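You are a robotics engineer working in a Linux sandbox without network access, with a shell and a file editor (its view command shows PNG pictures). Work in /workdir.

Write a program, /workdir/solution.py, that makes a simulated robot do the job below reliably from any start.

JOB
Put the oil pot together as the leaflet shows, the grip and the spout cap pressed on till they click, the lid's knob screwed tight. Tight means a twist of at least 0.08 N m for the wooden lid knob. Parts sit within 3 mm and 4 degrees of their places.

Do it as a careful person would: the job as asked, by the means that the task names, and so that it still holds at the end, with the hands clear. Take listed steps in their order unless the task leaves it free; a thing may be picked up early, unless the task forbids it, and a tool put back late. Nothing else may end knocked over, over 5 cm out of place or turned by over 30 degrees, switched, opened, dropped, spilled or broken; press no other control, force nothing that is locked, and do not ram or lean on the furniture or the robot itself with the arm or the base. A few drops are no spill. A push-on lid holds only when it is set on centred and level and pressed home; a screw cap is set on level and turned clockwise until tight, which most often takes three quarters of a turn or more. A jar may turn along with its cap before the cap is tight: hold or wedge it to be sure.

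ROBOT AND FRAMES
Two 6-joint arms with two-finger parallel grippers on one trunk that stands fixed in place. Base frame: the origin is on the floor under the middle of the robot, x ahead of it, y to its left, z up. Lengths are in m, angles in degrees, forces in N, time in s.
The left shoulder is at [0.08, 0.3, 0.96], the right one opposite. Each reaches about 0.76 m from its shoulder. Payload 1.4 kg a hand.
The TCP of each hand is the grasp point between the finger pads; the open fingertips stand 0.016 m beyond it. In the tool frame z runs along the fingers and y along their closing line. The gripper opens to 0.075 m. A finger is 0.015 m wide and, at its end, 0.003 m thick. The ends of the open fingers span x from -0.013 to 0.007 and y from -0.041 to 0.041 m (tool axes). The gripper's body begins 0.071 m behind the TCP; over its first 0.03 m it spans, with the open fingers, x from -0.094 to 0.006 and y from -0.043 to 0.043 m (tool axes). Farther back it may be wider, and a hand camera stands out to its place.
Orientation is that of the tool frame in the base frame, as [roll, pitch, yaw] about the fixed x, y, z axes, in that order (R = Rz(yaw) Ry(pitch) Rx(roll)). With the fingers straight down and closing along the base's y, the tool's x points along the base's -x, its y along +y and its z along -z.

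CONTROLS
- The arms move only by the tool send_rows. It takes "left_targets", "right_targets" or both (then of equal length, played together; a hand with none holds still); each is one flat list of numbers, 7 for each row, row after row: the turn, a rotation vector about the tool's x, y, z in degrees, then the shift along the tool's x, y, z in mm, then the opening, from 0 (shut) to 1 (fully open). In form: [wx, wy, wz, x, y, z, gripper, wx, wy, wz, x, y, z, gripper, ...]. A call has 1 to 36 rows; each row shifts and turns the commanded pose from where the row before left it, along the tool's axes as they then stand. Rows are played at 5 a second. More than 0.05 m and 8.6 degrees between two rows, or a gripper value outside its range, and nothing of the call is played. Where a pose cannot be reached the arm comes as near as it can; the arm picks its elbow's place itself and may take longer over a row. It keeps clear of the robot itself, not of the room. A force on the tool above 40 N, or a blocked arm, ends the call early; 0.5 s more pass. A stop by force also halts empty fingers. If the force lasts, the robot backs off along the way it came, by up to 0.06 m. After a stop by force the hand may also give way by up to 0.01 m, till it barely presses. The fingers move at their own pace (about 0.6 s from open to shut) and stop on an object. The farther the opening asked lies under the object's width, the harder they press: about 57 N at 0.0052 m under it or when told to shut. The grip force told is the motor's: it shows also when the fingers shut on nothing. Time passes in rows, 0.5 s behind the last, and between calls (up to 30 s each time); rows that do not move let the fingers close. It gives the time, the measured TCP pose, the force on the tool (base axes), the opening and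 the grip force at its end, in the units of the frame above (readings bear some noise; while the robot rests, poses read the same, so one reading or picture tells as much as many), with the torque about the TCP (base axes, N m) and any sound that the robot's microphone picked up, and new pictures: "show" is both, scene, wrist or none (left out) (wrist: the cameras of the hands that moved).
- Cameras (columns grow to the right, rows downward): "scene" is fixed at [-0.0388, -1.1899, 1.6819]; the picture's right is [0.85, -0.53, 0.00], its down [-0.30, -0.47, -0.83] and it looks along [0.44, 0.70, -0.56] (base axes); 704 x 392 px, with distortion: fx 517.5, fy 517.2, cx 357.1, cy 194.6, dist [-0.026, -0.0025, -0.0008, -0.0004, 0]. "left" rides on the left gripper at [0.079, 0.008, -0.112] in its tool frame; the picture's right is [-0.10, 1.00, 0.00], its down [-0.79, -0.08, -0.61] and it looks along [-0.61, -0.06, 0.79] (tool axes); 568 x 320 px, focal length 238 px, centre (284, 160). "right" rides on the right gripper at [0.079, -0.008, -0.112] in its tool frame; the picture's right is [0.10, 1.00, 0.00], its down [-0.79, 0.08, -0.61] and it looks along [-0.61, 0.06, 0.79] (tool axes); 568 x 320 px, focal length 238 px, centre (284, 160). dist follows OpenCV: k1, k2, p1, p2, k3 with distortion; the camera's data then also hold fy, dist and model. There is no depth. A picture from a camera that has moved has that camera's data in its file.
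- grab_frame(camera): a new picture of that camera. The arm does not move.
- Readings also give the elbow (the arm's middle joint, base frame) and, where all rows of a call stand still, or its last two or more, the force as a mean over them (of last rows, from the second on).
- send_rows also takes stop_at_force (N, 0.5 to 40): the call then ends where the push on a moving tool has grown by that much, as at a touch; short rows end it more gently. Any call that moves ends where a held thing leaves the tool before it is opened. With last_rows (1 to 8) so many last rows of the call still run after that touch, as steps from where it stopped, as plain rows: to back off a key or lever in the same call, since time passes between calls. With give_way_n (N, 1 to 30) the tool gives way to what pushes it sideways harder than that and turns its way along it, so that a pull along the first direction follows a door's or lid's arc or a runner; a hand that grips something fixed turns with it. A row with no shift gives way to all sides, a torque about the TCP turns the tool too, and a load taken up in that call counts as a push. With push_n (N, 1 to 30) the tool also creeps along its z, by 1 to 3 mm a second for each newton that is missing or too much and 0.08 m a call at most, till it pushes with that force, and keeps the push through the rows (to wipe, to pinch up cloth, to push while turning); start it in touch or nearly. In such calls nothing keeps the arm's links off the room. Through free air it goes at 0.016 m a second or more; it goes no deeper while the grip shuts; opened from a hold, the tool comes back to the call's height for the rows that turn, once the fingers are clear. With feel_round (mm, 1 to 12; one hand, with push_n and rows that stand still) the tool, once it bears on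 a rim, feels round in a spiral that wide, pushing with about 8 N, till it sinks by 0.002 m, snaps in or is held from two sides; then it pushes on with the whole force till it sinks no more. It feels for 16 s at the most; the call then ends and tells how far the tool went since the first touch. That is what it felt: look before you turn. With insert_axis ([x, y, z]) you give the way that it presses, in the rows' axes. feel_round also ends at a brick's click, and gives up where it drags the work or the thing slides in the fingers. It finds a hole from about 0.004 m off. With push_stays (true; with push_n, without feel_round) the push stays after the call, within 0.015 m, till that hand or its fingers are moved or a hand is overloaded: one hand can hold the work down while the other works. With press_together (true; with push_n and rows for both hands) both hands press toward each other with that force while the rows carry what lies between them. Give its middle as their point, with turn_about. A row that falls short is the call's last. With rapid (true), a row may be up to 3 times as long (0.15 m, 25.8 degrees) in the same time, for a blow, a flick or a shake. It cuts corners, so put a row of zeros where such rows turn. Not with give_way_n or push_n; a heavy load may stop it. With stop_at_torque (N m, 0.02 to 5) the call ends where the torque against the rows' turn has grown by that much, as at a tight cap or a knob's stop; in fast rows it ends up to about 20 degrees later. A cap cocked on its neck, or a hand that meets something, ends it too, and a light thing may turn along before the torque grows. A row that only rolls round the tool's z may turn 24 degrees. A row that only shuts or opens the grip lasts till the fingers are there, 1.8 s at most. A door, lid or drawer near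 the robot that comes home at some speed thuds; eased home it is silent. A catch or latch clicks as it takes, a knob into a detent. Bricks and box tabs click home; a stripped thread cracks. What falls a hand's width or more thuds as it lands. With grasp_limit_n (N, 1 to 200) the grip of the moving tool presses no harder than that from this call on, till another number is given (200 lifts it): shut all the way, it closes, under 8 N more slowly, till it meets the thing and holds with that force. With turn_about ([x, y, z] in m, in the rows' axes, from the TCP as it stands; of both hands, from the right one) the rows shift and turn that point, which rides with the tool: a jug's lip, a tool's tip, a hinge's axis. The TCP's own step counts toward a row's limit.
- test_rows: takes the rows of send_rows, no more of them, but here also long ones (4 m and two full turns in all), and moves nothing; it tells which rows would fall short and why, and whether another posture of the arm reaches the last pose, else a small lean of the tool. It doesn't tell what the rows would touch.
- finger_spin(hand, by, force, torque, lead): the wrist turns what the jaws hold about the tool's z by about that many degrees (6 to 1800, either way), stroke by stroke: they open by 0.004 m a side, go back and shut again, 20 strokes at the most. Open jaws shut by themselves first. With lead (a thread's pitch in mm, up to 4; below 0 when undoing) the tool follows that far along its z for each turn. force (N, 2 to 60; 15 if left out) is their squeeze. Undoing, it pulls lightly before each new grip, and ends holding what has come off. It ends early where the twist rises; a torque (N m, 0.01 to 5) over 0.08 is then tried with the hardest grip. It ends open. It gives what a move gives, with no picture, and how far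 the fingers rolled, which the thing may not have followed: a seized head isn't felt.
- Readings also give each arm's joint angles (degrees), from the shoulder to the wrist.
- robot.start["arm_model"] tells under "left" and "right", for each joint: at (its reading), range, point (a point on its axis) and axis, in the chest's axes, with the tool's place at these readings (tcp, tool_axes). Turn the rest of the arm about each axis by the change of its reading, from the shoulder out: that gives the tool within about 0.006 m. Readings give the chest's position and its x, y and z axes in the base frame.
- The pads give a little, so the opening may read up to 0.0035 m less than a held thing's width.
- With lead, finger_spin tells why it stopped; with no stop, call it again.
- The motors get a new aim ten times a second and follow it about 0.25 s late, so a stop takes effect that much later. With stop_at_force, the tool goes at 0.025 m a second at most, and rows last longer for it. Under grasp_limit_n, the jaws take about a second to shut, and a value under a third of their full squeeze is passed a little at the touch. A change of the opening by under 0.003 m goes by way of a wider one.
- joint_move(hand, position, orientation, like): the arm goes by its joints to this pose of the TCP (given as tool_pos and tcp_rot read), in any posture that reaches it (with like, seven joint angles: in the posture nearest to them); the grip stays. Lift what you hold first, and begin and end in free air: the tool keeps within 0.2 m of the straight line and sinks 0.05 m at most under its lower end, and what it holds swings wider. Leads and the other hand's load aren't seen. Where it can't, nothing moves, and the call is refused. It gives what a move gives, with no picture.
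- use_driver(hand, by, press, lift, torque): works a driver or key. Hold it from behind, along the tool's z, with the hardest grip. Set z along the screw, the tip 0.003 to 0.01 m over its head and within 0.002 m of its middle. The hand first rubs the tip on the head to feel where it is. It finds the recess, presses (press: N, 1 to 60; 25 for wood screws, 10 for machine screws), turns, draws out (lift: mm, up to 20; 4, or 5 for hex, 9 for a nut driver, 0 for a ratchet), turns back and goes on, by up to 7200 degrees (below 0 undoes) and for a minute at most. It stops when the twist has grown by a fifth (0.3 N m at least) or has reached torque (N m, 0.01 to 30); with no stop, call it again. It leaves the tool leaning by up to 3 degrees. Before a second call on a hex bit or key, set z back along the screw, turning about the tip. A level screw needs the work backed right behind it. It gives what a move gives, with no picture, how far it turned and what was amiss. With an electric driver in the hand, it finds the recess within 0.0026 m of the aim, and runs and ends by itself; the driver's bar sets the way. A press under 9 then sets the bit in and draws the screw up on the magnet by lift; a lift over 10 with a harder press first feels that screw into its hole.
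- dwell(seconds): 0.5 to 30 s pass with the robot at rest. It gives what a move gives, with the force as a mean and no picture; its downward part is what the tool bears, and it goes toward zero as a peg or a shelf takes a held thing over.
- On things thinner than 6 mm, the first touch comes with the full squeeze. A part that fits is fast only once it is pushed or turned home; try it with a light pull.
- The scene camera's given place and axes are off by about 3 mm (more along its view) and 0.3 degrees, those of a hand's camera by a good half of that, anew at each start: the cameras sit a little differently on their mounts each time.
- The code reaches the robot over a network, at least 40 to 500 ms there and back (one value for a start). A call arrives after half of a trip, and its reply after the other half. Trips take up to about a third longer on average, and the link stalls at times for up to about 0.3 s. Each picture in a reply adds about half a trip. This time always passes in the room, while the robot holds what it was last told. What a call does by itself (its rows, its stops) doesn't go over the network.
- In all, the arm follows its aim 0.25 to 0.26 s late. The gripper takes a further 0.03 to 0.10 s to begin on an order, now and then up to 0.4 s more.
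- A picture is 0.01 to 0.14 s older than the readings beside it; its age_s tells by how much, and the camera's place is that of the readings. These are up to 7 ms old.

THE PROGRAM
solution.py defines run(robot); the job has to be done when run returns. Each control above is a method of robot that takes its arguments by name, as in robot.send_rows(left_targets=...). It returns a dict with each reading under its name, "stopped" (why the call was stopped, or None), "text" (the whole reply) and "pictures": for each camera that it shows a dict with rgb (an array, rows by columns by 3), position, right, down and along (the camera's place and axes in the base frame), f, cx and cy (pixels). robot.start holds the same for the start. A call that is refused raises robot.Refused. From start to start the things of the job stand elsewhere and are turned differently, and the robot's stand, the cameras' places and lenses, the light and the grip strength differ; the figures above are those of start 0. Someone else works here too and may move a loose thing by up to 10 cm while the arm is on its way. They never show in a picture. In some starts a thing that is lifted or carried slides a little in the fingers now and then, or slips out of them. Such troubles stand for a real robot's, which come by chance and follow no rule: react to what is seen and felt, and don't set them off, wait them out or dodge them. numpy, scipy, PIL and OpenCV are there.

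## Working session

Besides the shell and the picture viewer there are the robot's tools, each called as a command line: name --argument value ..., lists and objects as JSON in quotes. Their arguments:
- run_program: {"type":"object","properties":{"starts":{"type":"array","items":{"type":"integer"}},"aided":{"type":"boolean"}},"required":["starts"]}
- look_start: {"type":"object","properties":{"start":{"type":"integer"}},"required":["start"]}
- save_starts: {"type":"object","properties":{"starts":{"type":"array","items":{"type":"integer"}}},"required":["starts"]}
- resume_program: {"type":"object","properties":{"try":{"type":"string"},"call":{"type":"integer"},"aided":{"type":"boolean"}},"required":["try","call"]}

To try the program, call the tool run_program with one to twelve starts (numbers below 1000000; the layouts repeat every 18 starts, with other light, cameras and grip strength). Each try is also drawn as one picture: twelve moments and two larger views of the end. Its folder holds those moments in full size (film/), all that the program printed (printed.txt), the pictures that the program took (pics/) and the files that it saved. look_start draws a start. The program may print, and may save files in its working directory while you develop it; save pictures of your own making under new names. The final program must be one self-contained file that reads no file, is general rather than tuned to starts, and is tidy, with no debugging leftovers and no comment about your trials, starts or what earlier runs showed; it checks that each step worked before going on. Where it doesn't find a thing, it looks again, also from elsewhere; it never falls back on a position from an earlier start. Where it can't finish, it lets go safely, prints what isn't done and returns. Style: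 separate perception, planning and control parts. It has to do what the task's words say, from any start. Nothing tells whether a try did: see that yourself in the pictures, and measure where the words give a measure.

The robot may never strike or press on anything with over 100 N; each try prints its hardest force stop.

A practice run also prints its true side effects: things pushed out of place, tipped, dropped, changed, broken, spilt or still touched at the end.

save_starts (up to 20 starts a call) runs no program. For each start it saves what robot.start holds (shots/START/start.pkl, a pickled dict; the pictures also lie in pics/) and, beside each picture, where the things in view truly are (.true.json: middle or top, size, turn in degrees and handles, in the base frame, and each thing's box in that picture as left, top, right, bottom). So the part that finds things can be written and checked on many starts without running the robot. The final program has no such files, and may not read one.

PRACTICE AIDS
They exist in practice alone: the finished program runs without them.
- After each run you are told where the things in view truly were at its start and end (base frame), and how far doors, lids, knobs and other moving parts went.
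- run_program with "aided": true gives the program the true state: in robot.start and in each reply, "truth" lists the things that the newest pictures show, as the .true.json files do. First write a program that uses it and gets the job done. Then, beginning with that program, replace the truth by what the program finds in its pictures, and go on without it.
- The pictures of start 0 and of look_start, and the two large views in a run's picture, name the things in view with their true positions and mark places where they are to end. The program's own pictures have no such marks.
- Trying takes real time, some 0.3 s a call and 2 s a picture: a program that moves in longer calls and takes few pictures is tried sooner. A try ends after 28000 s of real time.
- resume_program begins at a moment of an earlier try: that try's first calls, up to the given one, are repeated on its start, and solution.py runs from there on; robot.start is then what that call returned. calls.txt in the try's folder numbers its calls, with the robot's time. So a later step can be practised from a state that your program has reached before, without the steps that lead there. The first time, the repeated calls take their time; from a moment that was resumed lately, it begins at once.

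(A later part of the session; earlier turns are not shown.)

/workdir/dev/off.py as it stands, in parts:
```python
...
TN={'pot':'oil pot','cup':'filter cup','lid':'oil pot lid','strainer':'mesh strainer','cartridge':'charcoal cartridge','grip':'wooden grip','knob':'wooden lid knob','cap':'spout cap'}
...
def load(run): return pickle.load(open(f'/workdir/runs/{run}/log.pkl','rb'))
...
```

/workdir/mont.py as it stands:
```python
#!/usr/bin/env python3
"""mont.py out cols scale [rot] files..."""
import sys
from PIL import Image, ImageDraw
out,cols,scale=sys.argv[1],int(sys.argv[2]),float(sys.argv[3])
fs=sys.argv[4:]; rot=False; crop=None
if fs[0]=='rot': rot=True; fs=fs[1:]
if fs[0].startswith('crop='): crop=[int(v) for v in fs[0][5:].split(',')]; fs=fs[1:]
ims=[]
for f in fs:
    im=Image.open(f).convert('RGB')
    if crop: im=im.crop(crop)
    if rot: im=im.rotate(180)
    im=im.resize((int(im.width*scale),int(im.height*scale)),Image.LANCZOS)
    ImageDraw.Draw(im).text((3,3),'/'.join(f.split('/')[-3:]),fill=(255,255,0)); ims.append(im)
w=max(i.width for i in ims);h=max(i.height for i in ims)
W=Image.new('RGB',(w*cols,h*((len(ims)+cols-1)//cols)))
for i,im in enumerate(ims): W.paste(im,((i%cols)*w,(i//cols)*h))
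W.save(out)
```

View /workdir/pics/ov1.png

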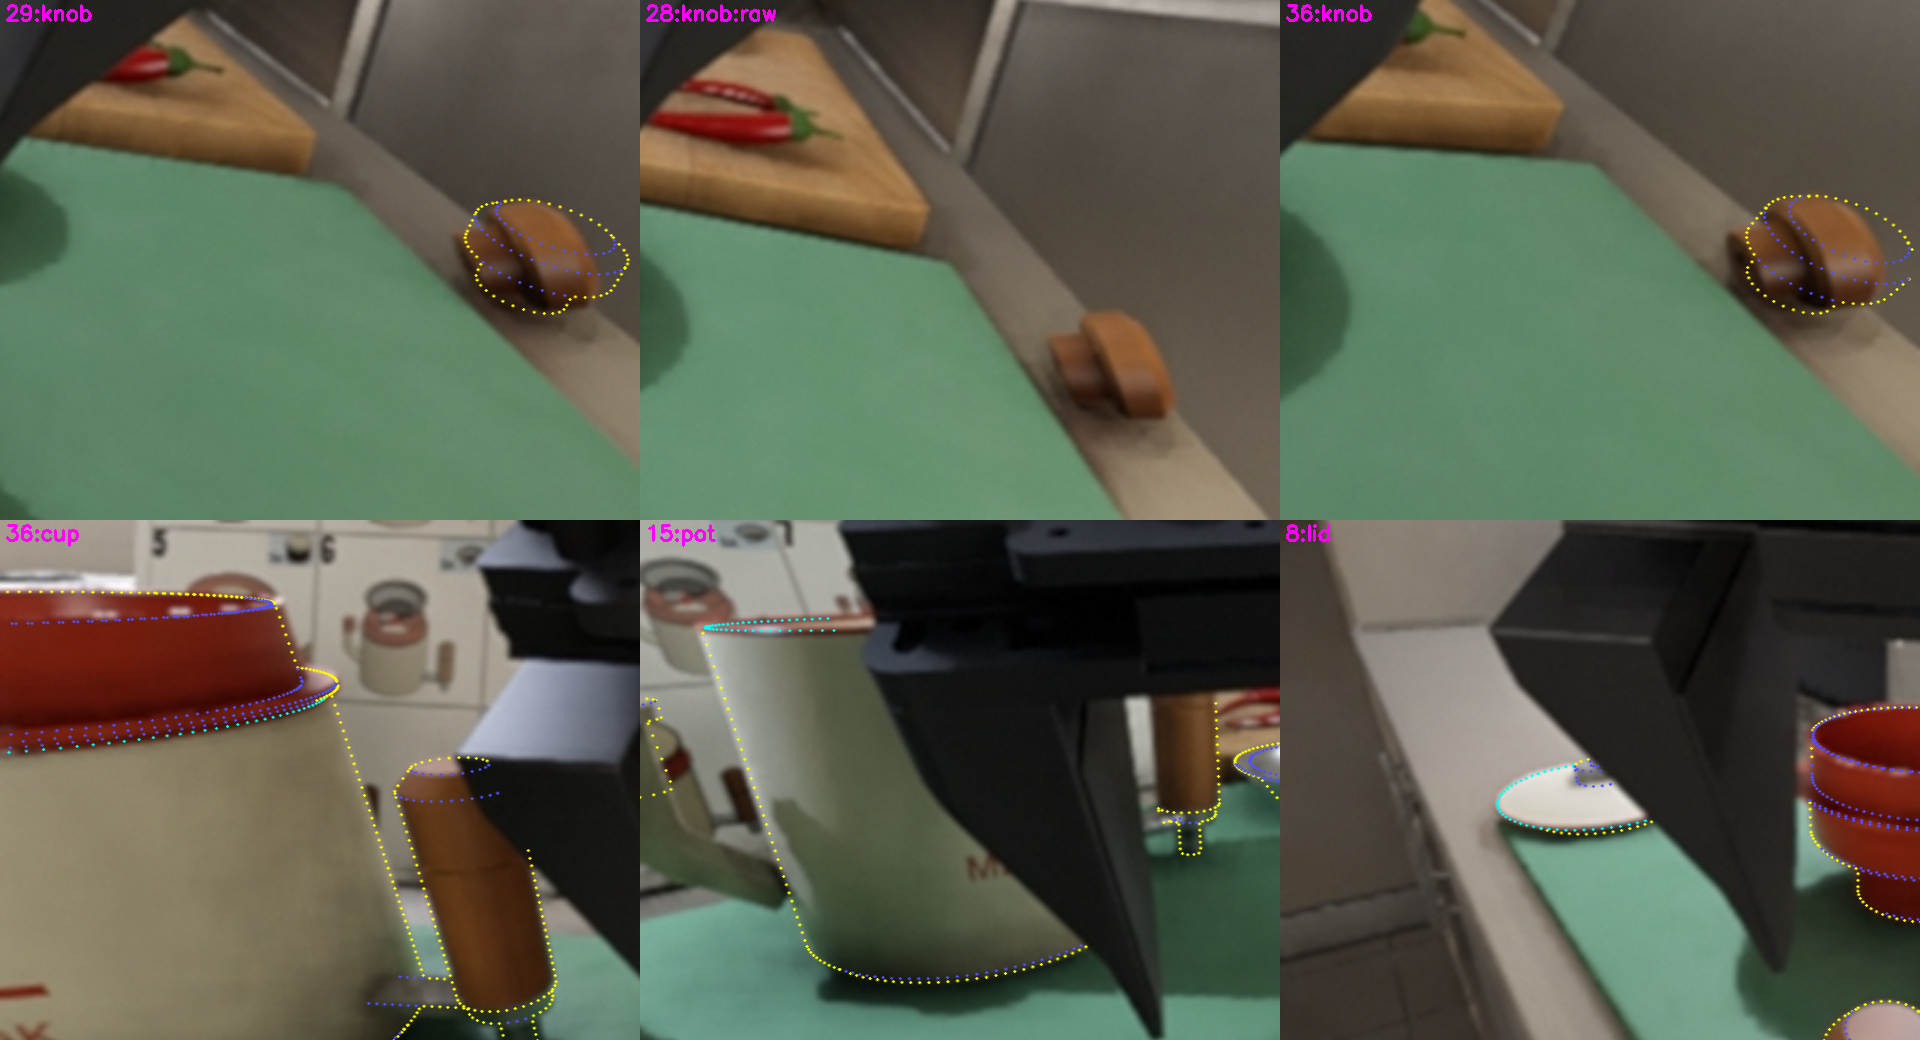

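View /workdir/pics/ov.png

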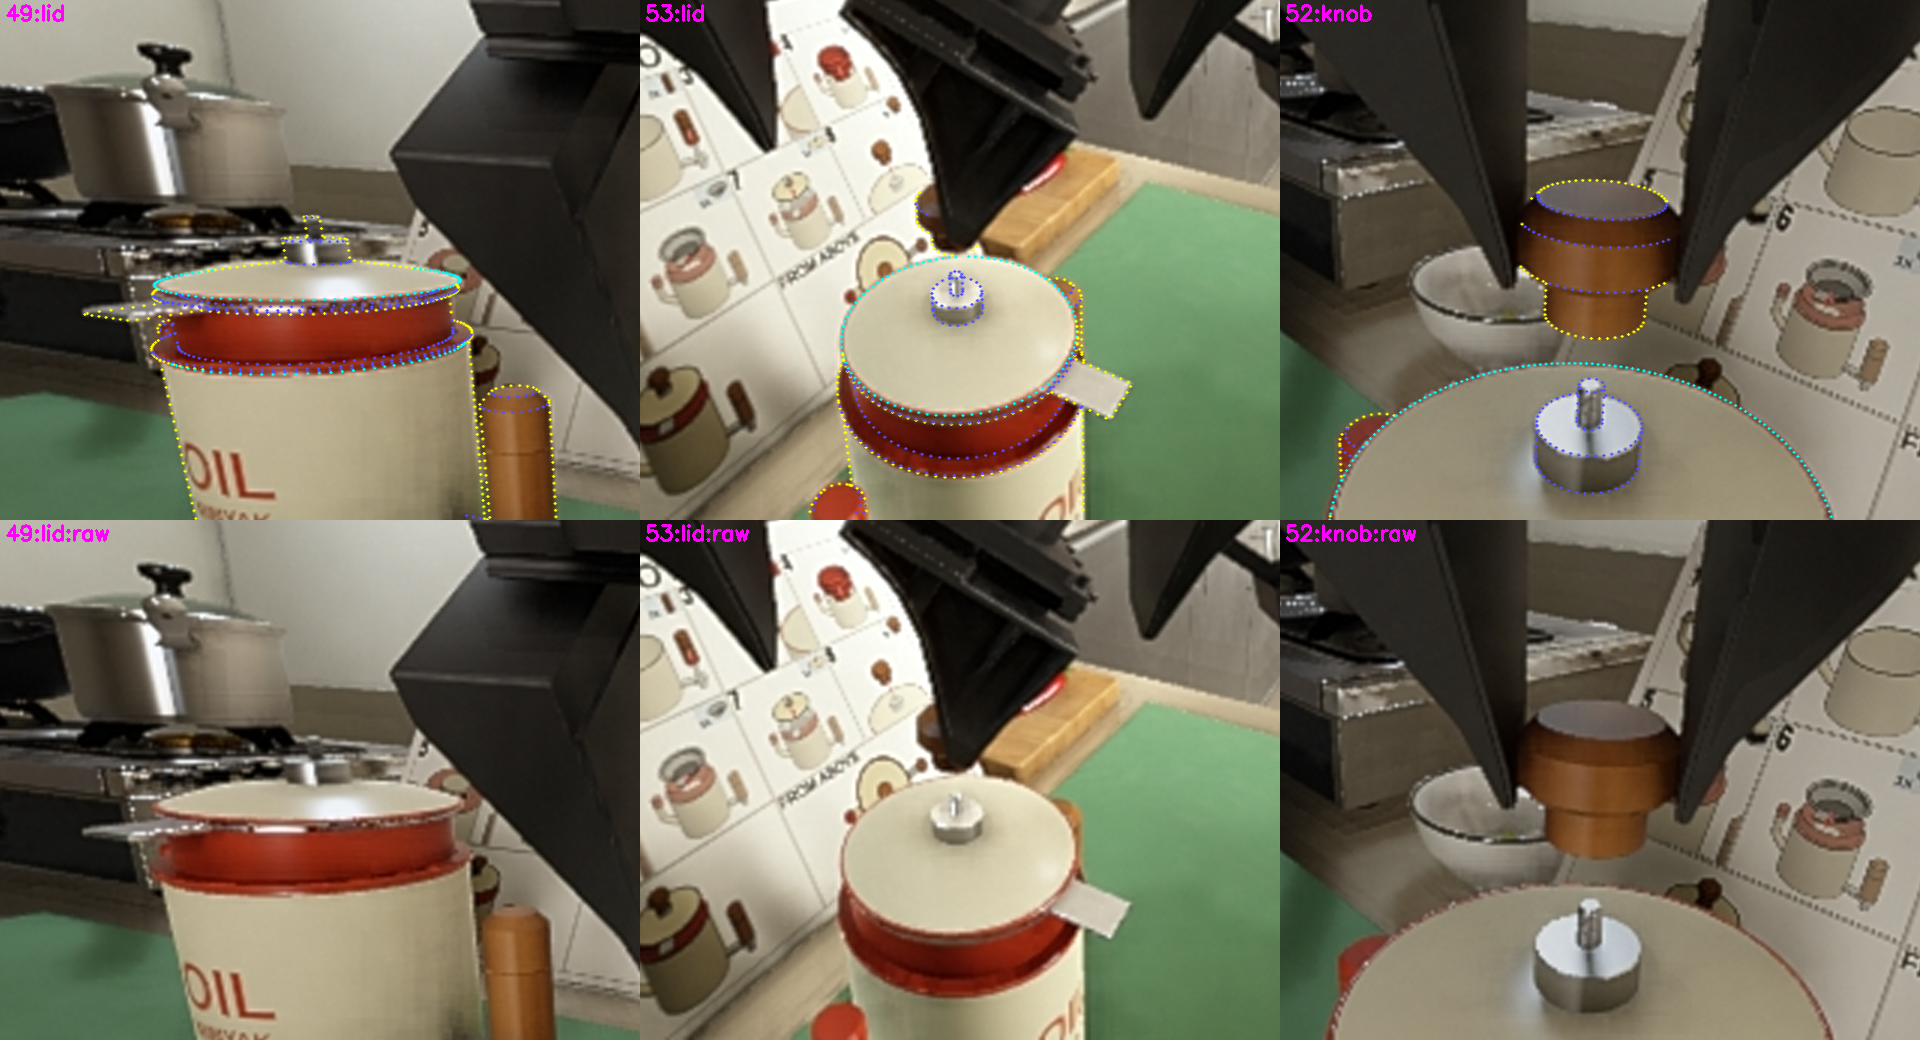

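```bash
cd /workdir && export OMP_NUM_THREADS=1 && ls shots; cat > dev/t7.py <<'EOF'
exec(open('/workdir/dev/off.py').read())
import json
for st in sorted(int(x) for x in os.listdir('/workdir/shots')):
    tr={}
    for f in glob.glob(f'/workdir/shots/{st}/pics/*.true.json'):
        for t in json.load(open(f))['things']: tr[t['name']]=t
    b=tr.get('green prep board')
    print(st,st%18,'board',b and b['centre'][:2],'unseen',[n for n in TN if TN[n] not in tr],[(n,tr[TN[n]]['centre'],tr[TN[n]]['tilt'],tr[TN[n]]['yaw'],tr[TN[n]]['foot_top_z']) for n in TN if TN[n] in tr and (tr[TN[n]]['tilt']>2 or tr[TN[n]]['foot_top_z'][0]<0.786)])
EOF
python dev/t7.py
```

```text
0
1
10
11
12
13
14
15
16
17
2
3
4
5
6
7
8
9
0 0 board [0.47, -0.15] unseen [] []
1 1 board [0.466, 0.014] unseen [] []
2 2 board [0.42, 0.0] unseen [] [('lid', [0.367, 0.41, 0.804], 9, 23.0, [0.775, 0.833])]
3 3 board [0.47, 0.0] unseen [] []
4 4 board [0.47, -0.064] unseen [] [('lid', [0.453, 0.342, 0.805], 10, -108.0, [0.775, 0.834])]
5 5 board [0.416, -0.05] unseen [] []
6 6 board [0.52, -0.05] unseen [] []
7 7 board [0.47, 0.05] unseen [] [('lid', [0.42, 0.457, 0.805], 10, 26.0, [0.774, 0.835])]
8 8 board [0.472, -0.136] unseen [] []
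9 9 board [0.371, 0.048] unseen ['knob'] []
10 10 board None unseen [] [('lid', [0.52, 0.361, 0.804], 9, 75.0, [0.776, 0.832]), ('cartridge', [0.437, -0.463, 0.806], 13, 19.0, [0.778, 0.835]), ('cap', [0.391, -0.065, 0.791], 90, 90.0, [0.778, 0.804])]
11 11 board [0.52, 0.0] unseen [] [('knob', [0.568, -0.422, 0.795], 62, 153.0, [0.768, 0.822]), ('cap', [0.396, -0.002, 0.789], 0, -60.0, [0.78, 0.798])]
12 12 board [0.47, -0.1] unseen [] []
13 13 board None unseen [] []
14 14 board [0.473, 0.012] unseen [] []
15 15 board [0.463, -0.052] unseen [] []
16 16 board [0.47, -0.013] unseen [] []
17 17 board [0.47, -0.1] unseen [] [('cartridge', [0.545, -0.515, 0.806], 13, 34.0, [0.777, 0.835])]
```

save_starts --starts '[27,28,29,31,35]'

```text
shots/27: start.pkl, pics/000_scene.true.json, pics/000_right.true.json, pics/000_left.true.json
shots/28: start.pkl, pics/000_scene.true.json, pics/000_right.true.json, pics/000_left.true.json
shots/29: start.pkl, pics/000_scene.true.json, pics/000_right.true.json, pics/000_left.true.json
shots/31: start.pkl, pics/000_scene.true.json, pics/000_right.true.json, pics/000_left.true.json
shots/35: start.pkl, pics/000_scene.true.json, pics/000_right.true.json, pics/000_left.true.json
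```

```bash
cd /workdir && export OMP_NUM_THREADS=1 && python dev/t7.py | tail -5; python mont.py pics/m.png 2 1.3 shots/10/pics/*.png shots/9/pics/*scene.png shots/13/pics/*scene.png shots/17/pics/*scene.png
```

```text
27 9 board [0.371, 0.048] unseen [] []
28 10 board [0.52, -0.05] unseen [] [('lid', [0.52, 0.361, 0.804], 9, 75.0, [0.776, 0.832]), ('cartridge', [0.437, -0.463, 0.806], 13, 19.0, [0.778, 0.835]), ('cap', [0.391, -0.065, 0.791], 90, 90.0, [0.778, 0.804])]
29 11 board [0.52, 0.0] unseen [] [('knob', [0.568, -0.422, 0.795], 62, 153.0, [0.768, 0.822]), ('cap', [0.396, -0.002, 0.789], 0, -60.0, [0.78, 0.798])]
31 13 board [0.52, -0.05] unseen [] []
35 17 board [0.47, -0.1] unseen [] [('cartridge', [0.545, -0.515, 0.806], 13, 34.0, [0.777, 0.835])]
```

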